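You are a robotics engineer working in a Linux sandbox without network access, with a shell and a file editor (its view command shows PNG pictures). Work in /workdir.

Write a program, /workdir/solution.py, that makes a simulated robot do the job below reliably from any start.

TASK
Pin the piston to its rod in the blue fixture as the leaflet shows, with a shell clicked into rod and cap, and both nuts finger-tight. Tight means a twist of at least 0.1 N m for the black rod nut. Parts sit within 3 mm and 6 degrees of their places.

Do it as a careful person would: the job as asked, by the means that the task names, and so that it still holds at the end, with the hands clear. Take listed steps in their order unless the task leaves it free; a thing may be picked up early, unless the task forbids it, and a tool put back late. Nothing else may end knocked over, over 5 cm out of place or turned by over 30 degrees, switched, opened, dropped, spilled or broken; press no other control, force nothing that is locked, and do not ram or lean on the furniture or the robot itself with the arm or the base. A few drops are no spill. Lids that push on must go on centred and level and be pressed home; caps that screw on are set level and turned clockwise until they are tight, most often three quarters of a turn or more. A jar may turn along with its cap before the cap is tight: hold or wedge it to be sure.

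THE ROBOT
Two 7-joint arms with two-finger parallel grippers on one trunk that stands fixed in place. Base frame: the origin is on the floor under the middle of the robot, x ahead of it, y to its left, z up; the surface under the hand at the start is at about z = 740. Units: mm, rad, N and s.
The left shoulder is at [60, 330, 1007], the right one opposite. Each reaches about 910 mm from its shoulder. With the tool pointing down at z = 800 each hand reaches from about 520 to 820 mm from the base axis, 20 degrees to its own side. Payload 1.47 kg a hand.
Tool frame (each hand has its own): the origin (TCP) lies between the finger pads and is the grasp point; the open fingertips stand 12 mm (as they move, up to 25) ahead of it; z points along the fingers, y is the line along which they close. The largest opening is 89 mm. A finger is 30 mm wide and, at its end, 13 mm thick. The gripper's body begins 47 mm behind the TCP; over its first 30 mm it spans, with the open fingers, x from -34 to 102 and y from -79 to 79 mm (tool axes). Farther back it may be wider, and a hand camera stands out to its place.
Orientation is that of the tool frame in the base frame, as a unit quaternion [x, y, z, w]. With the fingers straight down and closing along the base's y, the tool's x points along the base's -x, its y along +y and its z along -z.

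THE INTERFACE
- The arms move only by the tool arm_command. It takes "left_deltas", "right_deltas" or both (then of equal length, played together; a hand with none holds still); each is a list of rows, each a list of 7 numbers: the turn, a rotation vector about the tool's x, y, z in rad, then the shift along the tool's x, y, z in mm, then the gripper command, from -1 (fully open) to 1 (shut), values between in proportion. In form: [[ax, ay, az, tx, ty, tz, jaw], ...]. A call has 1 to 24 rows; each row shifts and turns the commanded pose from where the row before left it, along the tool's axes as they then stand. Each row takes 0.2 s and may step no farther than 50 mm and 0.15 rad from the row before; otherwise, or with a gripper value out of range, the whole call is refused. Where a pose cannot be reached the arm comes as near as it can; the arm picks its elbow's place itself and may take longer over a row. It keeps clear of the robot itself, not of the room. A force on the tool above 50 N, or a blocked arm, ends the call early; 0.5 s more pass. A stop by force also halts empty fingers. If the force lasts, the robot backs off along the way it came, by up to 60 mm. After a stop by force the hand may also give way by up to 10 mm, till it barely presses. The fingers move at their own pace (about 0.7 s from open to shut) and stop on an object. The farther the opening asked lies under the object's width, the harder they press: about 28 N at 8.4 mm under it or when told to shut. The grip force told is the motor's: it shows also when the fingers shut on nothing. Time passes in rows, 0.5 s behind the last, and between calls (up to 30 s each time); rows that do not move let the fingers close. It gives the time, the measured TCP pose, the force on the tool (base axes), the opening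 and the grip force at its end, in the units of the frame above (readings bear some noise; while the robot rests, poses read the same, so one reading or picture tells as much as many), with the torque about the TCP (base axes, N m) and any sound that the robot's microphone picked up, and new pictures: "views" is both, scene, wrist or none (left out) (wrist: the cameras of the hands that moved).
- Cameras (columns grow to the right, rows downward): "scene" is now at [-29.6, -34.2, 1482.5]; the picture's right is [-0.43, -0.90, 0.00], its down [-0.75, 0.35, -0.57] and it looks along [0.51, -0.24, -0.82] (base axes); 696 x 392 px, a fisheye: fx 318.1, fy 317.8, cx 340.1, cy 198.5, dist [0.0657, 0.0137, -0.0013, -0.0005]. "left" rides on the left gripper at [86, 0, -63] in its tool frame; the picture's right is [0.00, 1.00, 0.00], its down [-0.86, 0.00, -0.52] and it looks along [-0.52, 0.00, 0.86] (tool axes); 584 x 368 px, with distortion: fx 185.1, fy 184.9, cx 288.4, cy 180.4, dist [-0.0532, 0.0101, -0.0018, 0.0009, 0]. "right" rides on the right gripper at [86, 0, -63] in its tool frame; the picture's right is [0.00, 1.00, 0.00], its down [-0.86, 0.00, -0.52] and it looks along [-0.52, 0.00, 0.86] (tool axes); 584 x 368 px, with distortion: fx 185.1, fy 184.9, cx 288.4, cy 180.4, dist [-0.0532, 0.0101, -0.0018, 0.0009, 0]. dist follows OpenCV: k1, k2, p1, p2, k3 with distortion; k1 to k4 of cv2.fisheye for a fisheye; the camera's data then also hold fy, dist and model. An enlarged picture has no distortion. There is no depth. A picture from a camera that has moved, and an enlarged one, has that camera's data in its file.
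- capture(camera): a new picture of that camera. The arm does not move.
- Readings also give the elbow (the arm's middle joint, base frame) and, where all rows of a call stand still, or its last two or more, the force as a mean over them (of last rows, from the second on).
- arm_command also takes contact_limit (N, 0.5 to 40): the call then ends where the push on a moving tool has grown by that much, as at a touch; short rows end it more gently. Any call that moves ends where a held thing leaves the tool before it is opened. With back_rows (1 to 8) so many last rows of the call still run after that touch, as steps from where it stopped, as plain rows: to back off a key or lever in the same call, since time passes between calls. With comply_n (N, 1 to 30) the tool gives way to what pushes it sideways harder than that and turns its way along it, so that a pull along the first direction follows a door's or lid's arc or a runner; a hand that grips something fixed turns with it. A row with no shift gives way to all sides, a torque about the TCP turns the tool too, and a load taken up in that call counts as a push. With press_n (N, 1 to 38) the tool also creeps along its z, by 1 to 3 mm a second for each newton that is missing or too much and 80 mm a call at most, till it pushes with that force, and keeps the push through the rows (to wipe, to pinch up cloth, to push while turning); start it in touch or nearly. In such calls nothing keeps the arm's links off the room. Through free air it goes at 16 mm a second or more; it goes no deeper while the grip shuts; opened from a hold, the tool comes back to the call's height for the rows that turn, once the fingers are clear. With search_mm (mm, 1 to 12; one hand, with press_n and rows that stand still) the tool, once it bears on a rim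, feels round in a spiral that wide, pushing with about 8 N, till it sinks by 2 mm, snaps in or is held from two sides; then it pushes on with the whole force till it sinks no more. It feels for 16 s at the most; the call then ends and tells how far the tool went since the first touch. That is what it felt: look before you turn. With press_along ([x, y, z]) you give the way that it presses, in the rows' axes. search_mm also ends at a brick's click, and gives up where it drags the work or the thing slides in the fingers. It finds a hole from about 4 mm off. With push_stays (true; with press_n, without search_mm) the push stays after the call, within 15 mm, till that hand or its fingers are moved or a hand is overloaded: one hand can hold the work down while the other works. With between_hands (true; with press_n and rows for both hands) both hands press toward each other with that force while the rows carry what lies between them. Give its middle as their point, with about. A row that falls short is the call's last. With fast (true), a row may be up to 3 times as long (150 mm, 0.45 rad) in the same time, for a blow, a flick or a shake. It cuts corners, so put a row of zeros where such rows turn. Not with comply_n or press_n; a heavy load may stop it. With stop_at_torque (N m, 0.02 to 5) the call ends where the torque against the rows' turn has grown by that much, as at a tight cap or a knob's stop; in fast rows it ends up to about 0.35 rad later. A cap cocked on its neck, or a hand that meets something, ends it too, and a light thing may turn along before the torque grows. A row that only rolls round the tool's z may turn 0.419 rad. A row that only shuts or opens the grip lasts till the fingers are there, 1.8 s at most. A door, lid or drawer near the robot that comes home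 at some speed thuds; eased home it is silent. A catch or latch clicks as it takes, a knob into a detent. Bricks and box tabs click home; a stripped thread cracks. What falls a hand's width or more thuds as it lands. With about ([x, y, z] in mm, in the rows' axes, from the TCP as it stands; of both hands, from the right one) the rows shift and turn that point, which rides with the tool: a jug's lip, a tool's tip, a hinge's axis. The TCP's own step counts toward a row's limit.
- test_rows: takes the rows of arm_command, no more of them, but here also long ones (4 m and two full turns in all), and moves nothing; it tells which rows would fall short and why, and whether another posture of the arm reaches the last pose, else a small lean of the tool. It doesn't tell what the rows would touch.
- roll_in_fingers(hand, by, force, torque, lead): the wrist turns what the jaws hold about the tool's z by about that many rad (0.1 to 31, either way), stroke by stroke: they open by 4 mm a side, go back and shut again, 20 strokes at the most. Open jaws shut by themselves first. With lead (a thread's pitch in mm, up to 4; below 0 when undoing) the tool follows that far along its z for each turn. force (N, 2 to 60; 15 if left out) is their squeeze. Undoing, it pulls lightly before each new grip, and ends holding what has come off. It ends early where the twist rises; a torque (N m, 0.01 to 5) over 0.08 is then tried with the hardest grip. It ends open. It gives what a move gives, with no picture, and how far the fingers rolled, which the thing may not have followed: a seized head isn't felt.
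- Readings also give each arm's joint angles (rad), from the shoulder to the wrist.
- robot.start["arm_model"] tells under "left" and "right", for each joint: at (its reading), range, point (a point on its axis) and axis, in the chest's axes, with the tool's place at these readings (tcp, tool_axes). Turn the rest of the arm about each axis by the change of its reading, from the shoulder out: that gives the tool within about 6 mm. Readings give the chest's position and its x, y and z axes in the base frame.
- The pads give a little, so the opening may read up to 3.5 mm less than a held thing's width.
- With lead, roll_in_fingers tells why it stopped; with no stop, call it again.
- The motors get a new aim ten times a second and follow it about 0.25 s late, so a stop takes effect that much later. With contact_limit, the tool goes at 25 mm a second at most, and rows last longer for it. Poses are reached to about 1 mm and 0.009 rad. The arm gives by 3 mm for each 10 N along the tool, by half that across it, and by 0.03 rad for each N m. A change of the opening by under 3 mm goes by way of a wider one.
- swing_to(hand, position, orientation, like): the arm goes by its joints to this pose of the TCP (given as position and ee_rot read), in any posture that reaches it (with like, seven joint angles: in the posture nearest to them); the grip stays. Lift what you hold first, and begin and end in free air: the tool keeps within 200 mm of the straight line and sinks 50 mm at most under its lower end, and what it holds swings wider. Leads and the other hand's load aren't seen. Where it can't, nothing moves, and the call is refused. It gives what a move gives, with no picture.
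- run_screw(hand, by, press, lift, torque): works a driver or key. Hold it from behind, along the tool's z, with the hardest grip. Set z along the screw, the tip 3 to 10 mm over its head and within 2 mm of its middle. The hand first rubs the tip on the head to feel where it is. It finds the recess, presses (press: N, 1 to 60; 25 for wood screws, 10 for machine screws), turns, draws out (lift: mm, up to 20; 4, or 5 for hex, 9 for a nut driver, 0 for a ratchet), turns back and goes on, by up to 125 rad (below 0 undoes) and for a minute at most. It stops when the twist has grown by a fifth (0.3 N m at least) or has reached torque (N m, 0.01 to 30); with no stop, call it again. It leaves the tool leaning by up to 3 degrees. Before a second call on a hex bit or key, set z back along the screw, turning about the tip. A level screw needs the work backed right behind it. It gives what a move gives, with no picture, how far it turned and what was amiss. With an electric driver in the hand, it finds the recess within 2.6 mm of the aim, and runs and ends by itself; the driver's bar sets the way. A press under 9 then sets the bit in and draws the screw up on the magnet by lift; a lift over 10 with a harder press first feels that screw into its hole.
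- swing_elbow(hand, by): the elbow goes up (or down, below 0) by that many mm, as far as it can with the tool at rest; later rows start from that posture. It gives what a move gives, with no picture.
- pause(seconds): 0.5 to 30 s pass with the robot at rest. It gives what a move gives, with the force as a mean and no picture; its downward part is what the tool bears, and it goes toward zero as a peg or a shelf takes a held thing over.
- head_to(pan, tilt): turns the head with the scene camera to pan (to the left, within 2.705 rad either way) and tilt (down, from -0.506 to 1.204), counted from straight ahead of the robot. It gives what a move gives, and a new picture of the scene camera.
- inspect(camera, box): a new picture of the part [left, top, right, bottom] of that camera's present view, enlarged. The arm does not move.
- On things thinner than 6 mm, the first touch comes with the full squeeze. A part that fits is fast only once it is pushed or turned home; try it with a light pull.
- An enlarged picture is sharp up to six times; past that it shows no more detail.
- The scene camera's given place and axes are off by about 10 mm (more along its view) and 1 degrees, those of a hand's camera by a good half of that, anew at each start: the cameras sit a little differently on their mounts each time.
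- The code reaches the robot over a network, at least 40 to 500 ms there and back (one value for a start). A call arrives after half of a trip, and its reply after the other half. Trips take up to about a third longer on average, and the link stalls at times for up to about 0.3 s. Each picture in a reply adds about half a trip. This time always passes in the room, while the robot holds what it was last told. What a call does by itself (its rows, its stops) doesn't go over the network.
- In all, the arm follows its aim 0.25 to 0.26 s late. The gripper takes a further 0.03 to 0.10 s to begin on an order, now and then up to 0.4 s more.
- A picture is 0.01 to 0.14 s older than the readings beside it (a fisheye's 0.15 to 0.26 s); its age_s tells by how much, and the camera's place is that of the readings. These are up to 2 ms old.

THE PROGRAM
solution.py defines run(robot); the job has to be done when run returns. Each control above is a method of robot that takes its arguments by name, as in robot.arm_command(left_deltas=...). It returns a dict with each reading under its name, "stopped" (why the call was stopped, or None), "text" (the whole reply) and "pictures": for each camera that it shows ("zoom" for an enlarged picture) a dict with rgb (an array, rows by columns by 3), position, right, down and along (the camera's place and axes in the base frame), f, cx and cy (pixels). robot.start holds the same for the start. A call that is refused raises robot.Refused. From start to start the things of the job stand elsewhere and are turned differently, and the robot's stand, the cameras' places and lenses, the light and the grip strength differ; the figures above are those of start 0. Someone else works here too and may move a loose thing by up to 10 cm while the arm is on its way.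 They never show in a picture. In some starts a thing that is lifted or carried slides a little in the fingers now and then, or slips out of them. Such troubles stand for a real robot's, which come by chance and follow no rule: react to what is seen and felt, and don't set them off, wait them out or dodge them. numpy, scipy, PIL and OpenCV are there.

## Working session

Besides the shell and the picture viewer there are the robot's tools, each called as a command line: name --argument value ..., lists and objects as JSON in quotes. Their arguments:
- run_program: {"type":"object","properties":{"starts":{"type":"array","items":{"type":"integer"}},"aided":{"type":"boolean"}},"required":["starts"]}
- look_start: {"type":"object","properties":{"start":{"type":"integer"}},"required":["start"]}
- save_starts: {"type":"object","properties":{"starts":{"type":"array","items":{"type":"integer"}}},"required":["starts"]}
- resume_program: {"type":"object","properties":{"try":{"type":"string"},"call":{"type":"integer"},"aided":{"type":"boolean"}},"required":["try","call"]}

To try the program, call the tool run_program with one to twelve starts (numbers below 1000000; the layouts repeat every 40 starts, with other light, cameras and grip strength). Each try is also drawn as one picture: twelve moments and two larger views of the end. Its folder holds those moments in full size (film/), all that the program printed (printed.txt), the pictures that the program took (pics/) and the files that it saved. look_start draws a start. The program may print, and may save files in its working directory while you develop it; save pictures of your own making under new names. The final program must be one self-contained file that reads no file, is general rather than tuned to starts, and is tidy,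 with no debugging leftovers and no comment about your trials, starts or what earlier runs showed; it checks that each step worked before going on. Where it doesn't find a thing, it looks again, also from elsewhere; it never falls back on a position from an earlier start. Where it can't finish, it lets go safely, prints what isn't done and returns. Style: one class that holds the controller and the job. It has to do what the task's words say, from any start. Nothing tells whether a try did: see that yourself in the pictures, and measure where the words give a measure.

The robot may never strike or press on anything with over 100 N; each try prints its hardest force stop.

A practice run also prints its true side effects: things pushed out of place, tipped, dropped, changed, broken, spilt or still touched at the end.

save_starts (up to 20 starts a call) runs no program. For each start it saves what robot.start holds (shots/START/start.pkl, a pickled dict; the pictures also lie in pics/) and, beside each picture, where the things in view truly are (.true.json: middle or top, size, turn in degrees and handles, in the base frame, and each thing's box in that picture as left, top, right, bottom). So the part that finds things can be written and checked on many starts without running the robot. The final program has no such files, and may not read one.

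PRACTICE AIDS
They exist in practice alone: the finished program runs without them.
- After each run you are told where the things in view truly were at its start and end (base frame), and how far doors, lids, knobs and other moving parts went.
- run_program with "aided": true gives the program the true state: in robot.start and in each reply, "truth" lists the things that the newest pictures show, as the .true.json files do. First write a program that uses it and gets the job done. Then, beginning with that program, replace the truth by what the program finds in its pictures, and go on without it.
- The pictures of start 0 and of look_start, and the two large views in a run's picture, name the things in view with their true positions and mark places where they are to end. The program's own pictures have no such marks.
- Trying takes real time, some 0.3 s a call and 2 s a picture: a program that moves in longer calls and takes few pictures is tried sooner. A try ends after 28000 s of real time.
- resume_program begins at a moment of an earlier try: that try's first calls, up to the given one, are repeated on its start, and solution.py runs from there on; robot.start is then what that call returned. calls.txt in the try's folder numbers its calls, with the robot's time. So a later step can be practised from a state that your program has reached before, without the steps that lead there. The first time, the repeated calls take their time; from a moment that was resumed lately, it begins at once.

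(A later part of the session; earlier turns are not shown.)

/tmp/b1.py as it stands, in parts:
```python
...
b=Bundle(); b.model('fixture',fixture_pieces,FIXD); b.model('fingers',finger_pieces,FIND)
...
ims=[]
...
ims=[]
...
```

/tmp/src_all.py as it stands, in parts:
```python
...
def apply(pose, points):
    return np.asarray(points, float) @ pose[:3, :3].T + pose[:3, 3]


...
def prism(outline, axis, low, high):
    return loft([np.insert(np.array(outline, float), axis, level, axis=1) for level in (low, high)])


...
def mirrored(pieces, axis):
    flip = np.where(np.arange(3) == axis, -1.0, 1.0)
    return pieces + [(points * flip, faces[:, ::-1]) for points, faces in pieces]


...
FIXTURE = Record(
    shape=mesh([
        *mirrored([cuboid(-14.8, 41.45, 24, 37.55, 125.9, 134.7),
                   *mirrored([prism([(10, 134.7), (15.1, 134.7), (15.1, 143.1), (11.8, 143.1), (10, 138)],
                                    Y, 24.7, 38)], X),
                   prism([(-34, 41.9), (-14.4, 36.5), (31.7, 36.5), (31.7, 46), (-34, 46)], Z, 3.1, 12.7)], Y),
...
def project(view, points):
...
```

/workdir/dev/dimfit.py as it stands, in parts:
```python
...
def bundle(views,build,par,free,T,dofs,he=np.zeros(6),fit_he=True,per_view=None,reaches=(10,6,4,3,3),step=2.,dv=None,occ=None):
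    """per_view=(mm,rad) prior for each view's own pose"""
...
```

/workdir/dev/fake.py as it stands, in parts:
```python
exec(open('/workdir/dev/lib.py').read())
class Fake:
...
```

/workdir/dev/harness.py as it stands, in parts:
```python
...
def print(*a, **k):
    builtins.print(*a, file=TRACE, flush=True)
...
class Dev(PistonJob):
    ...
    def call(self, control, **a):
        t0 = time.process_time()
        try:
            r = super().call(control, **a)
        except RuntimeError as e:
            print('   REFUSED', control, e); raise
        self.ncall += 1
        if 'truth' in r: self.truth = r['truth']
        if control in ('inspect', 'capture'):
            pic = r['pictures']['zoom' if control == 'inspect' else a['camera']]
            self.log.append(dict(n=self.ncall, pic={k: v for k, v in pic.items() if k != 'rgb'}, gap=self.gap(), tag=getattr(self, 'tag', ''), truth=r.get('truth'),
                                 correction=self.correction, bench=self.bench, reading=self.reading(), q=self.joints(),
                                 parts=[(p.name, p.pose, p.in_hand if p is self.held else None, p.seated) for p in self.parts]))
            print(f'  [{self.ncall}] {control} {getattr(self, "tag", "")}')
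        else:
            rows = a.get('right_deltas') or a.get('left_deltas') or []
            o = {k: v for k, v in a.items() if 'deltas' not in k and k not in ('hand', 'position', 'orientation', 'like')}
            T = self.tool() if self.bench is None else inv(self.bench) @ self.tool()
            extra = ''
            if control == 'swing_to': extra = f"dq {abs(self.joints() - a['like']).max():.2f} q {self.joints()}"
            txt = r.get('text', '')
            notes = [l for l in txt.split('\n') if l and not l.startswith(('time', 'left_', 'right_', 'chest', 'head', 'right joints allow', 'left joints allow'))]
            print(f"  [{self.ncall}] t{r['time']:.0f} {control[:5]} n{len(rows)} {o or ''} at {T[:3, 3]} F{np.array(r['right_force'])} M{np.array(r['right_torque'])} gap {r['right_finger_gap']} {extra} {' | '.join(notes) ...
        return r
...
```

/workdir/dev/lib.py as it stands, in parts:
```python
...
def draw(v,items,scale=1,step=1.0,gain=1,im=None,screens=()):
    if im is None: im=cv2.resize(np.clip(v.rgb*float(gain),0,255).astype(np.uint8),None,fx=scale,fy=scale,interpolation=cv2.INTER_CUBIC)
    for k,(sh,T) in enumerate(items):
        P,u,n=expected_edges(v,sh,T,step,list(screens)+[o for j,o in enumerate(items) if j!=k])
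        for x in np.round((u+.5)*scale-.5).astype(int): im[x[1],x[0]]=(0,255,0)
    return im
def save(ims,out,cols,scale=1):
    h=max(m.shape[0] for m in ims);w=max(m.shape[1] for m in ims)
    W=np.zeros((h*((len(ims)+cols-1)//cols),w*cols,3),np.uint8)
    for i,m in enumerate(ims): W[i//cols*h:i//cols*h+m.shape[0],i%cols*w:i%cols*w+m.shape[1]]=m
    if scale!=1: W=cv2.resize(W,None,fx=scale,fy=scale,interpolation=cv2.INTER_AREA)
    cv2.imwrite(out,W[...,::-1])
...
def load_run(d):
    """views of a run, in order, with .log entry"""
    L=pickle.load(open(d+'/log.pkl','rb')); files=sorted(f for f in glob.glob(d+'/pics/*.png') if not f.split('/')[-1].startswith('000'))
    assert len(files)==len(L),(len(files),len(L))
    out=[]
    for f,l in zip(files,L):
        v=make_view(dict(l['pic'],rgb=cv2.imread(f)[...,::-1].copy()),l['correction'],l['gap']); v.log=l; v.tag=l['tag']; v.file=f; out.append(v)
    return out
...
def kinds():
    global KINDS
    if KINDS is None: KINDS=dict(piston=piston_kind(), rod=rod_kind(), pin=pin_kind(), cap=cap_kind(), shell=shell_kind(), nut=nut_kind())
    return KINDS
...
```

```bash
cd /workdir && sed -n '/plan rod/,/Traceback/p' runs/016_start3/trace.txt | grep -v 'inspect\|survey\|snapshot' | sed 's/; the commanded pose now lies on the row.s line, as far along as the tool got//; s/  */ /g' | awk '/>>|contact_l|press|glide|heard|REFUS/' | cut -c1-210
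```

```text
>> plan rod cost 6.6 ends t15a152U -> t75a0D 0.6s
>> see rod share 0.87 n492 change [-0.15 0.47 -0.42 -0.01 -0.01 -0.11] at [ 15.65 166.46 9.03 111.67 -27.91 111.52] [([-25.2, 188.9, 10.0], -118.0, 90)]
 glide err [-0.25 0.32 -0.46 0.24 0.3 -0.21]
 [59] t111 arm_c n7 {'contact_limit': 5} at [ 10.9 167.96 23.54] F[0. 0.5 0. ] M[-0.02 -0.03 0. ] gap 87.4 
 [60] t113 arm_c n3 {'contact_limit': 5} at [ 10.11 170.16 20.54] F[-0.1 -0.6 -0.7] M[ 0.01 -0.02 -0.01] gap 87.4 
>> hand rod share 0.78 n392 change [ 3.03 -0.47 1.37 -0.35 -2.76 0.67] at [-49.46 -0.39 202.75 0.4 -2.68 0.34] [([-44.6, -0.1, 158.0], -90.0, 4)]
 glide err [-0.77 0.69 -0.31 -0.32 -0.06 -0.21]
 [72] t136 arm_c n24 {'contact_limit': 5} at [-12.51 0.7 173.49] F[-1.5 0.4 -5.6] M[-0.02 0.21 -0.03] gap 79.9 stopped in row 8 : TOUCH
>> rod down [ -0.36 0.67 177.27 -0.23 0.1 -0.14]
>> see rod share 0.40 n499 change [-1.36 -0.67 0.14 -0.26 -0.02 0.5 ] at [ -1.72 0. 177.41 -0.49 0.07 0.36] [([2.4, 0.8, 107.0], -90.0, 0)]
>> plan pin cost 5.9 end t15a-180D -> t15a0D 0.5s
>> see pin share 0.96 n312 change [ 1.5 -0.21 -0.3 -0.01 -0.01 -0.03] at [-136.85 -99.8 27.01 0.54 0.06 179.9 ] [([-137.7, -100.0, 27.0], -90.0, 90)]
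 glide err [1.14 0.41 0.36 0.21 0.24 0.27]
 [88] t158 arm_c n7 {'contact_limit': 5} at [-98.45 -99.33 45.39] F[0.5 0.1 0. ] M[ 0. -0.03 -0.02] gap 28.9 
 [89] t160 arm_c n3 {'contact_limit': 5} at [ -96.95 -100.33 41.79] F[ 1.4 -0.7 -0.5] M[ 0.01 0.03 -0.01] gap 28.9 
>> hand pin share 0.88 n303 change [ 0.53 -0.15 -0.38 0.16 0.52 1.25] at [-86.01 -1.39 50.2 0.18 0.44 -1.4 ] [([-83.6, -1.0, 49.0], 88.0, 93)]
 glide err [-0.4 -0.18 1.01 -0.35 -0.15 0.03]
 [102] t185 arm_c n24 {'contact_limit': 8} at [-69.38 0.8 46.36] F[ 0.4 -0.2 -0.5] M[-0.01 -0.01 -0.04] gap 17.9 
 [103] t187 arm_c n4 {'contact_limit': 8} at [-63.38 0.69 46.16] F[ 0.2 0.3 -0.6] M[0. 0. 0.] gap 17.9 
>> pin in [-23.14 1.06 31.47 -0.13 0.19 0.06]
 glide err [-0.16 -0. -0.09 0.46 -0.11 -0.05]
 [109] t199 arm_c n24 {'contact_limit': 15} at [-49.28 0.37 47.96] F[-1.7 0.3 0.3] M[0. 0.02 0. ] gap 0.0 
 [110] t200 arm_c n4 {'contact_limit': 15} at [-48.28 -0.03 48.06] F[-13.7 0.5 3.8] M[0.05 0.15 0. ] gap 0.0 
>> pin pushed [ 0.93 -0.03 31.32 0.1 0.78 -0.03]
>> plan shell cost 1.5 edges t0a84U -> t1a90U 0.2s
>> see shell share 1.00 n278 change [-0.63 0.85 -0.24 0.02 -0.05 0.47] at [-216.6 49.09 21.31 0.15 0.2 -5.26] [([-217.3, 166.2, 10.0], -108.0, 0), ([-216.5, 49.2, 10.0], -95.0, 0)]
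 glide err [ 0.24 0.15 0.22 -0.11 -0.01 -0.03]
 [132] t235 arm_c n7 {'contact_limit': 5} at [-216.33 50.23 28.57] F[-0.5 0.3 0.8] M[0. 0.01 0.02] gap 27.7 
 [133] t236 arm_c n3 {'contact_limit': 5} at [-216.83 49.33 26.67] F[-0.1 -0.2 -0.8] M[-0.02 0. 0. ] gap 27.7 
>> hand shell share 1.00 n178 change [-0.78 -0.16 1.48 -0.26 -0.01 -0.29] at [ -2.4 -1.46 246.34 -0.1 0.16 0.68] [([-217.3, 166.2, 10.0], -108.0, 0), ([-1.6, -1.2, 237.0], -89.0, 0)]
 glide err [ 1.32 0.5 0.23 -0.1 0.25 -0.09]
 [141] t249 arm_c n13 {'contact_limit': 3} at [ -2.57 0.99 182.53] F[ 0.6 0.2 -1. ] M[-0.02 -0.02 0.01] gap 16.7 
>> shell down [ -2.47 0.14 176.44 -0.19 -0.08 0.27]
 [145] t256 arm_c n15 {'contact_limit': 4} at [ -2.57 2.09 182.33] F[ 0.5 -0.5 0.7] M[ 0. -0.03 0.03] gap 0.0 
>> shell touched [ -2.43 1.82 158.26 126.72 126.88 -0.32]
 [146] t260 arm_c n15 {'press_n': 25, 'press_along': [0.010961136276277188, -0.00580613156375204, 0.9999230682046482]} at [ -0.17 0.78 163.83] F[-8.1 -1.9 25.3] M[0.05 0.26 0.06] gap 0.0 
>> shell pressed [ 0.24 0.52 139.77 126.58 126.37 0.4 ]
>> see shell share 0.78 n116 change [ 0.96 2.11 0.83 2.3 2.4 -3.08] at [ -0.76 2.11 178.24 1.81 2.48 -2.7 ] [([-217.3, 166.2, 10.0], -108.0, 0), ([-2.6, 0.8, 143.0], -90.0, 1)]
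>> plan shell cost 9.4 t0a-19U -> LAY[-140. -5. 21.69 0. -0. 59.91] 1.2s
>> see shell share 1.00 n365 change [-0.19 0.4 -0.64 -0.07 -0.13 0.88] at [-217.09 165.98 20.86 0.04 0.21 -18.05] [([-217.3, 166.2, 10.0], -108.0, 0), ([-2.6, 0.8, 143.0], -90.0, 1)]
 glide err [-1.02 -0.52 -0.5 0.22 -0.01 -0.27]
 [166] t290 arm_c n7 {'contact_limit': 5} at [-217.33 165.9 36.31] F[ 0.5 -0.6 0.4] M[0. 0. 0.01] gap 53.7 
 [167] t291 arm_c n2 {'contact_limit': 5} at [-216.03 167.2 35.01] F[-0.5 0.2 -0.8] M[-0.01 0.01 0.02] gap 53.7 
>> hand shell share 0.96 n307 change [-1.79 0.45 0.62 0.17 1.19 -0.42] at [-139.31 -3.31 61.33 -0.95 0.89 60.2 ] [([-138.6, -4.0, 51.0], 150.0, 2), ([-2.6, 0.8, 143.0], -90.0, 1)]
 glide err [ 0.37 0.1 -0.63 -0.24 0.18 0.39]
 [175] t305 arm_c n9 {'contact_limit': 2} at [-140.89 -6.53 35.21] F[0.4 0.7 0.6] M[0.03 0.01 0. ] gap 43.0 stopped in row 9 : TOUCH
>> plan shell cost 1.1 edges t0a-30U -> t1a82U 0.2s
>> see shell share 0.99 n277 change [ 0.27 -0.23 -0.66 -0.14 -0.24 0.06] at [-138.48 -5.32 20.99 -0.29 -0.13 59.74] [([-138.6, -4.9, 10.0], 150.0, 0), ([-2.6, 0.8, 143.0], -90.0, 1)]
 glide err [ 0.06 0.39 -0.29 0.12 -0.19 0.02]
 [189] t323 arm_c n7 {'contact_limit': 5} at [-138.18 -4.5 29.04] F[ 0.1 -0.8 -0.4] M[-0.01 -0.01 0. ] gap 27.7 
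 [190] t324 arm_c n3 {'contact_limit': 5} at [-139.78 -4.8 25.44] F[ 0. 0.7 -0.4] M[-0.01 -0.01 -0.01] gap 27.7 
>> hand shell share 1.00 n171 change [-0.69 -0.32 0.81 -0.02 -0.05 -0.1 ] at [-157.28 110.31 97.58 0.83 0.55 172.12] [([-156.4, 110.1, 88.0], -98.0, 1), ([-2.6, 0.8, 143.0], -90.0, 1)]
 glide err [ 0.27 0.45 0.91 0.03 0.01 -0.02]
 [198] t339 arm_c n13 {'contact_limit': 3} at [-157.21 110.93 37.78] F[ 0.1 0.2 -0.3] M[ 0.02 -0.02 0.02] gap 16.8 stopped in row 12 : TOUCH
>> shell down [-157.08 111.41 32.18 0.83 0.55 171.96]
 [202] t346 arm_c n15 {'contact_limit': 4} at [-156.41 111.03 40.98] F[0.1 0.7 0.3] M[-0.02 -0.03 -0.01] gap 0.2 heard: snap | stopped in row 15 : TOUCH
>> shell touched [-156.66 110.93 16.91 -135.88 -117.72 0.96]
 [203] t350 arm_c n15 {'press_n': 25, 'press_along': [0.005741457924701929, 0.009861258276322957, 0.9999348935036257]} at [-155.21 111.33 39.68] F[-8. -3.5 24. ] M[0. 0.21 0.06] gap 0.2 
>> shell pressed [-155.36 111.25 15.61 -135.8 -117.99 0.6 ]
>> see shell share 1.00 n228 change [ 0.55 0.7 0.33 0.82 -0.52 -0.08] at [-156.81 111.59 28.5 0.12 -0.69 171.91] [([-156.4, 112.1, 18.0], -98.0, 0), ([-2.6, 0.8, 143.0], -90.0, 1)]
>> plan cap cost 14.7 t59a-8U -> LAY[-154.98 69.48 10. -69.21 69.32 69.21] 3.9s
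>> see cap share 0.88 n582 change [-0.37 0.71 -0.12 -0.02 -0.2 -0.37] at [-157.07 111.53 27.83 0.64 0.74 171.69] [([-156.4, 112.1, 14.0], -98.0, 0)]
 glide err [ 0.42 0.71 -0.07 -0.1 0.34 -0.28]
 [224] t386 arm_c n7 {'contact_limit': 5} at [-172.89 113.51 26.42] F[ 0. 0. -0.4] M[-0.03 -0.04 0.02] gap 88.7 
 [225] t387 arm_c n3 {'contact_limit': 5} at [-170.59 113.61 24.92] F[-0.6 -0.5 0.2] M[-0.01 -0.01 -0.02] gap 88.7 
 REFUSED swing_to swing_to was refused: it found no way there; nothing moved
```

```bash
cd /workdir && sed -n '/plan rod/,/Traceback/p' runs/016_start20/trace.txt | grep -v 'inspect\|survey\|snapshot' | sed 's/; the commanded pose now lies on the row.s line, as far along as the tool got//; s/  */ /g' | awk '/>>|contact_l|press|glide|heard|REFUS|swing/' | cut -c1-200; tail -22 runs/016_start3/trace.txt | grep 'swing\|arm_c' | cut -c1-200
```

```text
>> plan rod cost 6.3 ends t0a163U -> t90a0D 0.7s
 [55] t93 swing n0 at [ 64.83 177.76 93.71] F[-0.5 0.9 0.3] M[-0.01 -0.02 -0.03] gap 87.1 dq 0.01 q [ 0.35 0.97 -0. 0.96 0. 1.22 -2.5 ] 
>> see rod share 0.94 n439 change [ 0.26 0.56 -0.53 0.04 0.02 0.12] at [ 73.71 180.95 8.58 118.22 -17.52 117.95] [([28.3, 194.1, 10.1], -107.0, 90)]
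 glide err [ 0.6 1.22 0.15 -0.13 -0.23 -0.01]
 [61] t99 arm_c n7 {'contact_limit': 5} at [ 65.33 185.18 22.81] F[-0.3 -0.6 0.3] M[-0.02 -0.03 -0.03] gap 87.1 
 [62] t100 arm_c n3 {'contact_limit': 5} at [ 65.32 183.68 19.21] F[-0.3 -0.3 -0.2] M[ 0. -0.02 0. ] gap 87.1 
 [66] t108 swing n0 at [-56.77 26.81 180.51] F[-0.5 -1.1 -4.6] M[-0.02 -0.1 0.03] gap 79.9 dq 0.08 q [ 1.59 0.23 -1.4 2.34 -0.36 0.28 -2.18] 
 [67] t110 swing n0 at [-76.62 -0.95 217.61] F[ 0. 0.4 -4.1] M[-0.02 0.01 -0.01] gap 79.9 dq 0.02 q [ 1.44 1.1 -1.45 2.72 -0.14 -1.15 -1.75] 
 [68] t111 swing n0 at [-60.12 0.01 195.31] F[ 0.5 0.2 -4.4] M[0.02 0.04 0.01] gap 79.9 dq 0.00 q [ 1.4 1.63 -1.31 2.62 0.28 -1.24 -1.66] 
>> hand rod share 0.85 n299 change [ 0.12 -0.52 1.21 0.31 -0.37 0.21] at [-48.55 -0.59 204.27 0.08 -0.3 -0.41] [([-50.1, -0.7, 158.1], -90.0, 0)]
 glide err [-0.5 -0.79 0.32 0.08 0.11 0.07]
 [73] t116 arm_c n24 {'contact_limit': 5} at [-11.71 -2.06 170.52] F[ 0.5 -0.2 -3.4] M[-0.1 -0.03 0. ] gap 79.9 stopped in row 7 : TOUCH
>> rod down [ -0.6 -2.06 179.81 -0.08 0.03 0.07]
>> see rod share 0.35 n427 change [-8.45 0.33 -0.51 0.54 0.18 0.13] at [ -9.05 -1.73 179.31 0.46 0.21 0.2 ] [([17.9, -4.9, 117.1], -43.0, 15)]
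 [78] t124 swing n0 at [-86.04 68.37 216.11] F[-0.3 0.1 0.9] M[-0.01 0.03 -0.04] gap 88.8 dq 0.01 q [ 1.39 0.73 -0.95 2.66 0.47 -1.16 -0.81] 
 [79] t126 swing n0 at [ 1.07 123.91 148.01] F[ 0. 0.3 -0.6] M[-0.02 0. 0. ] gap 88.8 dq 0.05 q [ 0.98 0.4 -0.67 2.13 0.08 0.13 -1.38] 
 [80] t128 swing n0 at [-79.76 0.96 369.31] F[0.2 0.3 0.6] M[-0.03 0. -0.02] gap 88.8 dq 0.11 q [ 0.67 0.07 -0.47 1.59 -0.19 1.43 -2.05] 
 [81] t131 swing n0 at [-131.41 29.95 348.71] F[ 0.5 -0.2 -1.4] M[ 0.01 -0.01 0.02] gap 88.8 dq 0.05 q [-0.51 -0.32 0.62 2.03 0.17 1.12 0.07] 
>> plan pin cost 6.1 end t45a0U -> t45a0U 0.4s
 [87] t138 swing n0 at [-190.63 6.75 225.79] F[ 0.4 0.5 -0.8] M[-0.02 -0.01 0.01] gap 28.7 dq 0.07 q [ 1.26 0.2 -1.37 1.98 0.48 1.54 -0.5 ] 
 [88] t140 swing n0 at [-162.4 77.2 117.7] F[-0.2 -0.3 0. ] M[ 0.03 -0.02 0.02] gap 28.7 dq 0.05 q [ 1.64 0.47 -1.6 2.45 1.41 1.06 -1.17] 
 [89] t142 swing n0 at [-227.23 -100.08 87.69] F[-0.7 0.3 0.3] M[-0.02 0.01 0.02] gap 28.7 dq 0.06 q [ 1.95 0.83 -1.75 2.94 2.33 0.68 -1.77] 
>> see pin share 0.80 n309 change [-0.28 -0.51 -0.51 0. 0.19 -0.06] at [-138.91 -99.89 26.72 -0.04 0.47 -0.04] [([-139.3, -100.6, 27.1], -90.0, 90)]
 glide err [-0.08 0.02 0.62 0.09 0.15 0.11]
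 [94] t146 arm_c n7 {'contact_limit': 5} at [-184.55 -98.74 44.18] F[-1. 0.5 -0.2] M[-0.01 -0.02 -0.01] gap 28.7 
 [95] t148 arm_c n3 {'contact_limit': 5} at [-181.85 -100.34 41.18] F[ 0. 0.9 -0.5] M[ 0.02 -0.06 0.01] gap 28.7 
 [99] t154 swing n0 at [ -62.09 -122.26 123.88] F[ 0.7 0.2 -0.8] M[-0.02 0.03 0.01] gap 18.0 dq 0.04 q [ 1.38 0.93 -1.34 2.31 1.12 0.34 -0.36] 
 REFUSED swing_to swing_to was refused: it found no way there; nothing moved
    self.swing(pose, like)
  File "solution.py", line 933, in swing
    stopped = self.call('swing_to', hand='right', position=position.tolist(), like=joints.tolist(),
RuntimeError: swing_to was refused: it found no way there; nothing moved
cap RuntimeError('swing_to was refused: it found no way there; nothing moved')
```

```bash
cd /workdir && sed -i "s/print('   REFUSED', control, e); raise/print('   REFUSED', control, e, {k: np.array(v).round(3).tolist() for k, v in a.items() if k in ('position', 'orientation', 'like')}, 'from', self.joints(), self.reading()[:3, 3]); raise/" dev/harness.py && grep 'snapshot' runs/016_start3/trace.txt runs/016_start20/trace.txt; grep -B5 REFUSED runs/016_start3/trace.txt | cut -c1-150; python3 - <<'EOF'
exec(open('/workdir/dev/lib.py').read())
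V=load_run(f'runs/016_start3'); ims=[]
K=kinds()
for v in V:
    if v.tag in ('hand rod','see rod','hand pin','hand shell','see shell'):
        ims.append(cv2.putText(np.clip(v.rgb*1.3,0,255).astype(np.uint8).copy(),v.tag+v.file[-12:-9],(5,20),0,.7,(0,255,0),2)); print(v.tag,v.rgb.shape,v.file)
save([ims[i] for i in (1,2,3,5,6,10,11)],'/tmp/a.png',4,0.8)
EOF
```

```text
runs/016_start3/trace.txt:== snapshot piston call 18
runs/016_start3/trace.txt:== snapshot rod call 47
runs/016_start3/trace.txt:== snapshot pin call 75
runs/016_start3/trace.txt:== snapshot shell1 call 113
runs/016_start3/trace.txt:== snapshot shell2 call 149
runs/016_start3/trace.txt:== snapshot cap call 206
runs/016_start3/trace.txt:    j.snapshot(label); j.survey(); step()
runs/016_start20/trace.txt:== snapshot piston call 18
runs/016_start20/trace.txt:== snapshot rod call 47
runs/016_start20/trace.txt:== snapshot pin call 76
runs/016_start20/trace.txt:    j.snapshot(label); j.survey(); step()
  [224] t386 arm_c n7 {'contact_limit': 5} at [-172.89  113.51   26.42] F[ 0.   0.  -0.4] M[-0.03 -0.04  0.02] gap 88.7  
  [225] t387 arm_c n3 {'contact_limit': 5} at [-170.59  113.61   24.92] F[-0.6 -0.5  0.2] M[-0.01 -0.01 -0.02] gap 88.7  
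  [226] t389 arm_c n1  at [-170.59  113.91   24.92] F[-1.  -0.5  0.2] M[0.01 0.03 0.04] gap 80.0  
  [227] t390 arm_c n3  at [-169.19  113.6    65.22] F[ 0.1  0.2 -2. ] M[-0.02  0.05 -0.03] gap 80.0  
  [228] t392 arm_c n1  at [-168.99  113.1    84.12] F[ 1.6 -0.2 -2.1] M[0.03 0.   0.01] gap 80.0  
   REFUSED swing_to swing_to was refused: it found no way there; nothing moved
see rod (372, 584, 3) runs/016_start3/pics/068_zoom.png
hand rod (372, 584, 3) runs/016_start3/pics/083_zoom.png
see rod (372, 584, 3) runs/016_start3/pics/092_zoom.png
hand pin (372, 584, 3) runs/016_start3/pics/119_zoom.png
see shell (372, 584, 3) runs/016_start3/pics/153_zoom.png
hand shell (372, 584, 3) runs/016_start3/pics/163_zoom.png
see shell (372, 584, 3) runs/016_start3/pics/176_zoom.png
see shell (372, 584, 3) runs/016_start3/pics/191_zoom.png
hand shell (372, 584, 3) runs/016_start3/pics/200_zoom.png
see shell (372, 584, 3) runs/016_start3/pics/216_zoom.png
hand shell (372, 584, 3) runs/016_start3/pics/225_zoom.png
see shell (372, 584, 3) runs/016_start3/pics/238_zoom.png
```

View /tmp/a.png

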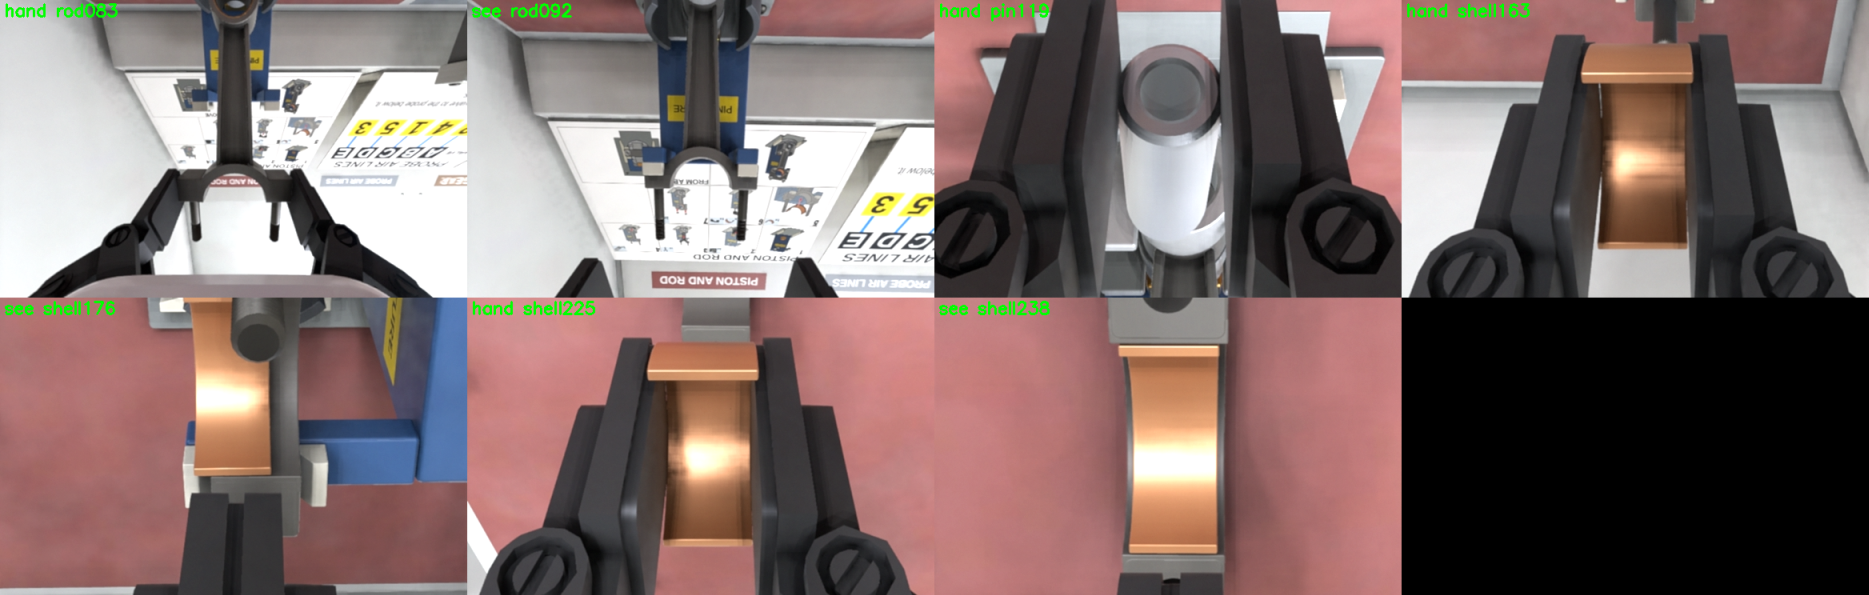

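```bash
cd /workdir && cat dev/bundle.py; cat /tmp/b1.py; python3 - <<'EOF'
exec(open('/workdir/dev/lib.py').read())
V=load_run(f'runs/016_start3'); ims=[]
K=kinds()
for v in V:
    if v.file[-12:-9] in ('176',) or v.tag=='fix':
        B=[w for w in V if w.tag=='over'][0]; v.camera=v.given@B.log['correction']
        im=draw(v,[(FIXTURE.shape,B.log['bench'])],scale=3,step=.7,gain=1.2)
        c=project(v,apply(B.log['bench'],(0,0,138)))*3
        if v.tag=='fix':
            x,y=int(max(c[0]-300,0)),int(max(c[1]-190,0)); im=im[y:y+380,x:x+600]
        else: im=cv2.resize(im[500:1116,200:1172],(600,380),interpolation=cv2.INTER_AREA)
        ims.append(im)
save(ims,'/tmp/a.png',3)
EOF
```

```text
"""generic bundle: models = {name:(builder(d,gap)->pieces, dims dict)}; obs = list of dict(view, model, pose=fn(params)->4x4, screens)"""
exec(open('/workdir/dev/lib.py').read())
def samples(shape,pose,eye,step,screens):
    le=apply(inv(pose),eye); first,second=(shape.normals@le>shape.level)[shape.meeting].T
    E=shape.edges[(first!=second)|(shape.sharp&first)]
    a=shape.points[E[:,0]]; sp=shape.points[E[:,1]]-a; L=norm(sp,axis=1); c=(L/step+np.arange(len(E))*.618%1).astype(int)
    w=np.repeat(np.arange(len(E)),c); t=(np.arange(len(w))-(np.cumsum(c)-c)[w]+.5)/c[w]
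    P=apply(pose,a[w]+t[:,None]*sp[w]); D=sp[w]/L[w,None]@pose[:3,:3].T; keep=np.ones(len(P),bool)
    for s,T in [(shape,pose),*screens]:
        b=inv(T); keep&=~hidden(s,apply(b,eye),apply(b,P))
    return E[w][keep],t[keep],P[keep],D[keep]
class Bundle:
    def __init__(s): s.names=[]; s.x=[]; s.x0=[]; s.sig=[]; s.models={}; s.obs=[]
    def add(s,name,val,sig):
        val=np.atleast_1d(val).astype(float); sig=np.broadcast_to(sig,val.shape); i=len(s.x)
        s.names+=[f'{name}{k}' if len(val)>1 else name for k in range(len(val))]; s.x+=list(val); s.x0+=list(val); s.sig+=list(sig); return np.arange(i,i+len(val))
    def model(s,name,builder,dims,sig=1.0,fixed=()):
        s.models[name]=(builder,{k:s.add(name+'.'+k,v,1e-3 if k in fixed else sig)[0] for k,v in dims.items()})
    def dims(s,name,x=None): x=s.x if x is None else x; return Record(**{k:x[i] for k,i in s.models[name][1].items()})
    def pts(s,name,x,gap): return np.concatenate([p for p,_ in s.models[name][0](s.dims(name,x),gap)])
    def step(s,reach,verbose=False):
        x=np.array(s.x); n=len(x); rowsJ=[]; cache={}
        for o in s.obs:
            v=o['view']; key=(o['model'],v.gap if o['model']=='fingers' else 0); ids=list(s.models[o['model']][1].values())
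            if key not in cache:
                sh=mesh(s.models[key[0]][0](s.dims(key[0],x),key[1])); cache[key]=sh,np.array([(s.pts(key[0],x+1e-3*np.eye(n)[i],key[1])-sh.points)/1e-3 for i in ids])
            sh,dP=cache[key]; v.camera=o['camera'](x); T=o['pose'](x); o['T']=T; o['shape']=sh
            E,t,P,D=samples(sh,T,v.camera[:3,3],o.get('step',1.5),o['screens'](x))
            u=project(v,P); al=project(v,P+.1*D)-u; N=al[:,::-1]*(-1,1)/np.maximum(norm(al,axis=1),1e-9)[:,None]; k=inside(v,u)
            E,t,P,u,N=E[k],t[k],P[k],u[k],N[k]
            if len(P)<12: o['share']=0; continue
            sc=magnification(v,P.mean(0)); miss,st=nearest_edges(v,u,N,max(reach*o.get('k',1)*sc,2))
            loc=apply(inv(v.camera),P); push=np.c_[N,-(N*loc[:,:2]).sum(1)/loc[:,2]]*v.f/loc[:,2:]/sc   # camera axes
            M=inv(v.camera)@T; Pl=apply(inv(T),P); J=[]
            for i in o['ids']:
                y=x.copy(); y[i]+=1e-4; J.append(((apply(inv(o['camera'](y))@o['pose'](y),Pl)-loc)/1e-4*push).sum(1))
            pl=push@M[:3,:3]
            for d in dP: J.append(((d[E[:,0]]*(1-t[:,None])+d[E[:,1]]*t[:,None])*pl).sum(1))
            rowsJ.append((o,np.r_[o['ids'],ids].astype(int),np.array(J).T,miss/sc,st,sc))
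        dx=np.zeros(n); pr=1/np.array(s.sig)**2
        for it in range(4):
            H=np.diag(pr); g=-pr*(x-np.array(s.x0))
            for o,ids,J,m,st,sc in rowsJ:
                r=m-J@dx[ids]; w=np.minimum(st/.06,1)/(1+(r/(reach*o.get('k',1)/2.5))**2)*1500/max(len(m),100)/o.get('k',1)**2
                H[np.ix_(ids,ids)]+=(J.T*w)@J; g[ids]+=(J.T*w)@m; o['share']=((st>.02)&(abs(r)<max(.45,1.3/sc))).mean(); o['rms']=np.median(abs(r[st>.02]))
            dx=np.linalg.solve(H,g)
        s.x=list(x+dx); s.err=np.sqrt(np.diag(inv(H)))
    def show(s,name): print(name,'dict('+', '.join(f'{k}={s.x[i]:.2f}' for k,i in s.models[name][1].items())+')')
def fixture_pieces(d,gap):
    return [*mirrored([cuboid(d.ax,d.u0,d.ay0,d.ay1,d.az0,d.az1),
                   *mirrored([prism([(d.l0,d.az1),(d.l1,d.az1),(d.l1,d.lz),(d.l2,d.lz),(d.l0,d.lz2)],Y,d.ly0,d.ly1)],X),
                   prism([(d.rx0,d.ry2),(d.rx1,d.ry0),(d.rx2,d.ry0),(d.rx2,d.ry1),(d.rx0,d.ry1)],Z,d.pz,d.rz)],Y),
        cuboid(d.px0,d.px1,-d.py,d.py,0,d.pz),prism([(d.mx,0),(d.px0,0),(d.px0,d.pz)],Y,-d.my,d.my),
        cuboid(d.u0,d.u1,-d.ay1,d.ay1,d.pz,d.az1),cuboid(d.bx,d.u0,-d.by,d.by,d.bz0,d.bz1),cuboid(d.u0-.1,d.u0,-d.ty,d.ty,d.tz0,d.tz1)]
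FIXD=dict(ax=-14.9,u0=41.7,u1=57.2,ay0=24,ay1=37.7,az0=126.6,az1=135,l0=9.9,l1=15.1,l2=11.9,lz=143.1,lz2=138,ly0=24.4,ly1=37.9,rx0=-34.4,rx1=-14.6,rx2=31.8,ry0=36.5,ry1=46.4,ry2=42,rz=12.7,pz=3.3,px0=-39.7,px1=73.6,py=58.2,mx=-58.8,my=40.4,bx=31.4,by=11.9,bz0=23.6,bz1=41.8,ty=30.3,tz0=79.1,tz1=99.7)
def finger_pieces(d,gap):
    y=gap/2; tip=np.sqrt(54.7**2-(y-d.y0)**2)-30.7+d.dz
    def plate(half,end,corner,y0,y1,L): return prism([(-half,tip-L),(half,tip-L),(half,end-corner),(half-corner,end),(corner-half,end),(-half,end-corner)],Y,y+y0,y+y1)
    return mirrored([plate(d.h,tip,d.c,d.p1,d.p2,d.L),plate(d.hp,tip-d.ep,d.cp,d.p0,d.p1,d.Lp),plate(d.hb,tip-d.eb,4,d.p2,d.p3,d.L)],Y)
FIND=dict(y0=9.5,dz=0,h=15,c=1.5,p0=0,p1=1.3,p2=6.6,p3=13,L=39,hp=14.3,ep=.7,cp=1.5,Lp=38.5,hb=8.5,eb=8)
exec(open('/workdir/dev/bundle.py').read())
b=Bundle(); b.model('fixture',fixture_pieces,FIXD); b.model('fingers',finger_pieces,FIND)
R={}
for d in sorted(glob.glob('runs/0[01][890]_*')):
    try: V=load_run(d)
    except Exception as e: continue
    ov=[v for v in V if v.tag=='over']
    if not ov: continue
    s=int(d.split('start')[1]); B0=ov[0].log['bench'].copy(); C0=ov[0].log['correction']; yaw=untwist(B0)[5]
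    ic=b.add(f'c{s}_',untwist(C0),[8,8,8,.02,.02,.02]); ib=b.add(f'b{s}_',[B0[0,3],B0[1,3],740,0,0,yaw],[5,5,float(sys.argv[1]),1e-4,1e-4,.02]); ig=b.add(f'g{s}',0,.3); R[d]=(s,ic,ib,[])
    for v in V:
        if v.tag not in('fix','fingers'): continue
        iv=b.add('v',np.zeros(6),[.3,.3,.3,.0005,.0005,.0005] if v.tag=='fix' else 1e-5); R[d][3].append(iv)
        cam=lambda x,v=v,ic=ic,iv=iv: v.given@twist(x[ic])@twist(x[iv])
        if v.tag=='fix': b.obs.append(dict(view=v,model='fixture',camera=cam,pose=lambda x,ib=ib:twist(x[ib]),ids=np.r_[ic,ib,iv],step=2,screens=lambda x,v=v:[(finger_shapes(v.gap).whole,v.tool)]))
        else: b.obs.append(dict(view=v,model='fingers',camera=cam,pose=lambda x,v=v:v.tool,ids=ic,step=.8,k=.6,screens=lambda x,v=v:[(finger_shapes(v.gap).links,v.tool)]))
for r in (2.5,2,1.6,1.2,1,.8,.7,.6,.6):
    b.step(r)
    if r>.9:
        for k in ("l0","l2","lz2"): i=b.models["fixture"][1][k]; b.x[i]=b.x0[i]
b.show('fixture'); b.show('fingers'); x=np.array(b.x)
for d,(s,ic,ib,iv) in R.items():
    print(d,deg6(twist(x[ic])),'bench-true',deg6(inv(bench0(s))@twist(x[ib])),'view rms',np.std([x[i][:3] for i in iv[:5]],0),[round(o['share'],2) for o in b.obs if d in o['view'].file])
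pickle.dump({d:(twist(x[ic]),twist(x[ib])) for d,(s,ic,ib,iv) in R.items()},open('/tmp/cal.pkl','wb'))
ims=[]
for o in [o for o in b.obs if o['model']=='fingers'][:4]: ims.append(draw(o['view'],[(o['shape'],o['T'])],1.5,.7,2.5,screens=o['screens'](x)))
save(ims,'/tmp/o.png',2)
ims=[]
for o in [o for o in b.obs if o['model']=='fixture' and 'start14' in o['view'].file][:4]:
    im=draw(o['view'],[(o['shape'],o['T'])],4,1.2,1.1); c=(project(o['view'],apply(o['T'],(10,0,110)))*4).astype(int); ims.append(im[max(c[1]-300,0):c[1]+300,max(c[0]-420,0):c[0]+420])
save(ims,'/tmp/o.png',2)
```

View /tmp/a.png

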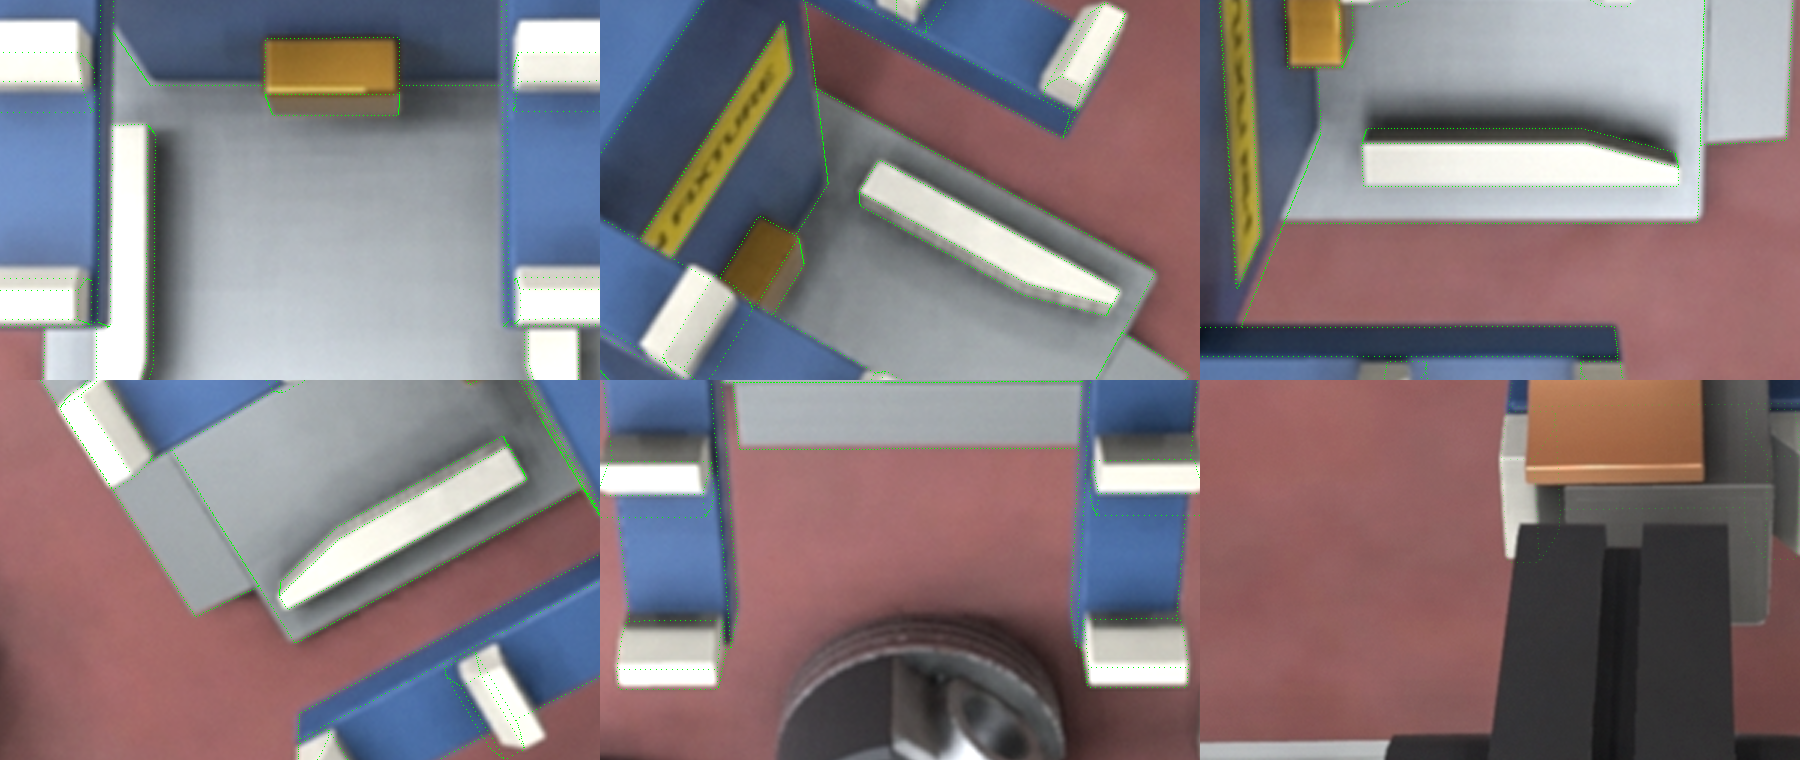

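```bash
cd /workdir && python3 - <<'EOF'
s=open('dev/bundle.py').read()
s=s.replace("""*mirrored([prism([(d.l0,d.az1),(d.l1,d.az1),(d.l1,d.lz),(d.l2,d.lz),(d.l0,d.lz2)],Y,d.ly0,d.ly1)],X),""","""*[(p+(d.lc,0,0),f) for p,f in mirrored([prism([(d.l0,d.az1),(d.l1,d.az1),(d.l1,d.lz),(d.l2,d.lz),(d.l0,d.lz2)],Y,d.ly0,d.ly1)],X)],""")
s=s.replace("l0=9.9,l1=15.1,l2=11.9,lz=143.1,lz2=138","lc=2.2,l0=11.3,l1=17.2,l2=13.6,lz=143.5,lz2=140")
open('dev/bundle.py','w').write(s)
s=open('/tmp/b1.py').read().replace("'runs/0[01][890]_*'","'runs/0[01][8906]_*'").replace('''    if r>.9:
        for k in ("l0","l2","lz2"): i=b.models["fixture"][1][k]; b.x[i]=b.x0[i]
''','').replace("for r in (2.5,2,1.6,1.2,1,.8,.7,.6,.6)","for r in (1.6,1.2,1,.8,.7,.6,.6)").replace("start14","016_start3").replace("(10,0,110)","(2,0,138)").replace("c[1]-300,0):c[1]+300","c[1]-230,0):c[1]+230").replace("if not ov: continue","if not ov or d.startswith('runs/006'): continue")
open('dev/b1.py','w').write(s)
EOF
time python3 dev/b1.py 0.01 | cut -c1-700
```

```text
fixture dict(ax=-14.93, u0=41.36, u1=56.81, ay0=24.05, ay1=37.53, az0=126.04, az1=134.88, lc=1.75, l0=10.62, l1=17.09, l2=13.33, lz=143.04, lz2=139.43, ly0=24.94, ly1=38.00, rx0=-34.10, rx1=-14.41, rx2=31.66, ry0=36.49, ry1=46.08, ry2=41.93, rz=12.77, pz=3.04, px0=-39.34, px1=73.60, py=58.05, mx=-58.24, my=40.22, bx=31.43, by=11.73, bz0=23.17, bz1=42.22, ty=30.28, tz0=79.03, tz1=99.54)
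fingers dict(y0=9.16, dz=0.64, h=15.74, c=2.21, p0=0.16, p1=2.13, p2=7.15, p3=14.10, L=39.40, hp=14.63, ep=1.05, cp=1.92, Lp=38.26, hb=7.46, eb=7.11)
runs/008_start0 [ 5.27 -2.55 -0.8  -0.06 -0.11 -0.34] bench-true [ 0.13  0.28  0.   -0.   -0.    0.04] view rms [0.16 0.04 0.19] [np.float64(0.82), np.float64(0.9), np.float64(0.86), np.float64(0.91), np.float64(0.86), np.float64(0.89), np.float64(0.98)]
runs/008_start11 [-1.23 -1.79  2.19 -0.04 -0.34  0.  ] bench-true [-0.93 -0.41  0.   -0.    0.   -0.04] view rms [0.15 0.09 0.2 ] [np.float64(0.85), np.float64(0.89), np.float64(0.89), np.float64(0.84), np.float64(0.87), np.float64(0.86), np.float64(0.98)]
runs/008_start20 [-0.56  1.09  5.64  0.02 -0.23  0.72] bench-true [ 0.63  0.25 -0.   -0.   -0.    0.07] view rms [0.08 0.07 0.1 ] [np.float64(0.87), np.float64(0.92), np.float64(0.9), np.float64(0.88), np.float64(0.9), np.float64(0.87), np.float64(0.99)]
runs/008_start30 [ 2.33  3.85 15.38  0.13  0.24  0.28] bench-true [-0.68  0.33  0.   -0.   -0.    0.03] view rms [0.06 0.1  0.09] [np.float64(0.85), np.float64(0.91), np.float64(0.9), np.float64(0.86), np.float64(0.91), np.float64(0.93), np.float64(0.98)]
runs/009_start14 [-7.46 -1.47 -9.18  0.12  0.01  0.03] bench-true [ 0.27  0.89  0.    0.   -0.    0.11] view rms [0.08 0.06 0.14] [np.float64(0.89), np.float64(0.93), np.float64(0.89), np.float64(0.93), np.float64(0.93), np.float64(0.91), np.float64(0.98)]
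runs/009_start18 [-1.65 -0.99 -1.17 -0.65  0.15  0.21] bench-true [ 0.38 -0.8  -0.   -0.   -0.    0.14] view rms [0.1  0.14 0.09] [np.float64(0.88), np.float64(0.93), np.float64(0.9), np.float64(0.89), np.float64(0.91), np.float64(0.89), np.float64(0.99)]
runs/009_start37 [ 0.49 -3.75 -0.98 -0.01  0.27  0.21] bench-true [-0.06 -0.8  -0.   -0.   -0.    0.11] view rms [0.1  0.12 0.12] [np.float64(0.85), np.float64(0.9), np.float64(0.91), np.float64(0.86), np.float64(0.87), np.float64(0.87), np.float64(0.99)]
runs/009_start38 [-0.07  4.23 -3.52  0.24  0.31 -0.07] bench-true [ 0.14  0.91 -0.    0.    0.    0.01] view rms [0.16 0.12 0.17] [np.float64(0.88), np.float64(0.92), np.float64(0.89), np.float64(0.88), np.float64(0.89), np.float64(0.89), np.float64(0.97)]
runs/010_start17 [-3.13 -2.31  0.53 -0.04  0.41  0.02] bench-true [ 0.41  0.66 -0.    0.    0.   -0.  ] view rms [0.11 0.17 0.18] [np.float64(0.88), np.float64(0.92), np.float64(0.88), np.float64(0.88), np.float64(0.9), np.float64(0.9), np.float64(0.99)]
runs/010_start20 [-0.59  1.12  5.72  0.01 -0.22  0.71] bench-true [ 0.64  0.32 -0.    0.   -0.    0.1 ] view rms [0.12 0.13 0.13] [np.float64(0.85), np.float64(0.92), np.float64(0.9), np.float64(0.89), np.float64(0.9), np.float64(0.88), np.float64(0.99)]
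runs/010_start3 [ 3.94  4.29  1.8  -0.16  0.08  0.07] bench-true [-1.13 -0.21  0.   -0.   -0.    0.06] view rms [0.12 0.13 0.16] [np.float64(0.83), np.float64(0.9), np.float64(0.86), np.float64(0.84), np.float64(0.87), np.float64(0.88), np.float64(0.98)]
runs/016_start0 [ 5.25 -2.54 -0.82 -0.05 -0.1  -0.35] bench-true [ 0.1   0.29  0.   -0.   -0.    0.06] view rms [0.09 0.11 0.18] [np.float64(0.83), np.float64(0.91), np.float64(0.86), np.float64(0.91), np.float64(0.87), np.float64(0.88), np.float64(0.98)]
runs/016_start20 [-0.59  1.1   5.7   0.   -0.22  0.7 ] bench-true [ 0.67  0.36 -0.    0.   -0.    0.1 ] view rms [0.08 0.14 0.13] [np.float64(0.85), np.float64(0.92), np.float64(0.89), np.float64(0.88), np.float64(0.89), np.float64(0.89), np.float64(0.99)]
runs/016_start3 [ 3.9   4.28  1.81 -0.17  0.09  0.06] bench-true [-1.14 -0.19  0.   -0.   -0.    0.09] view rms [0.08 0.15 0.12] [np.float64(0.85), np.float64(0.9), np.float64(0.86), np.float64(0.84), np.float64(0.87), np.float64(0.87), np.float64(0.98)]
real	0m25.878s
user	0m29.205s
sys	0m1.066s
```

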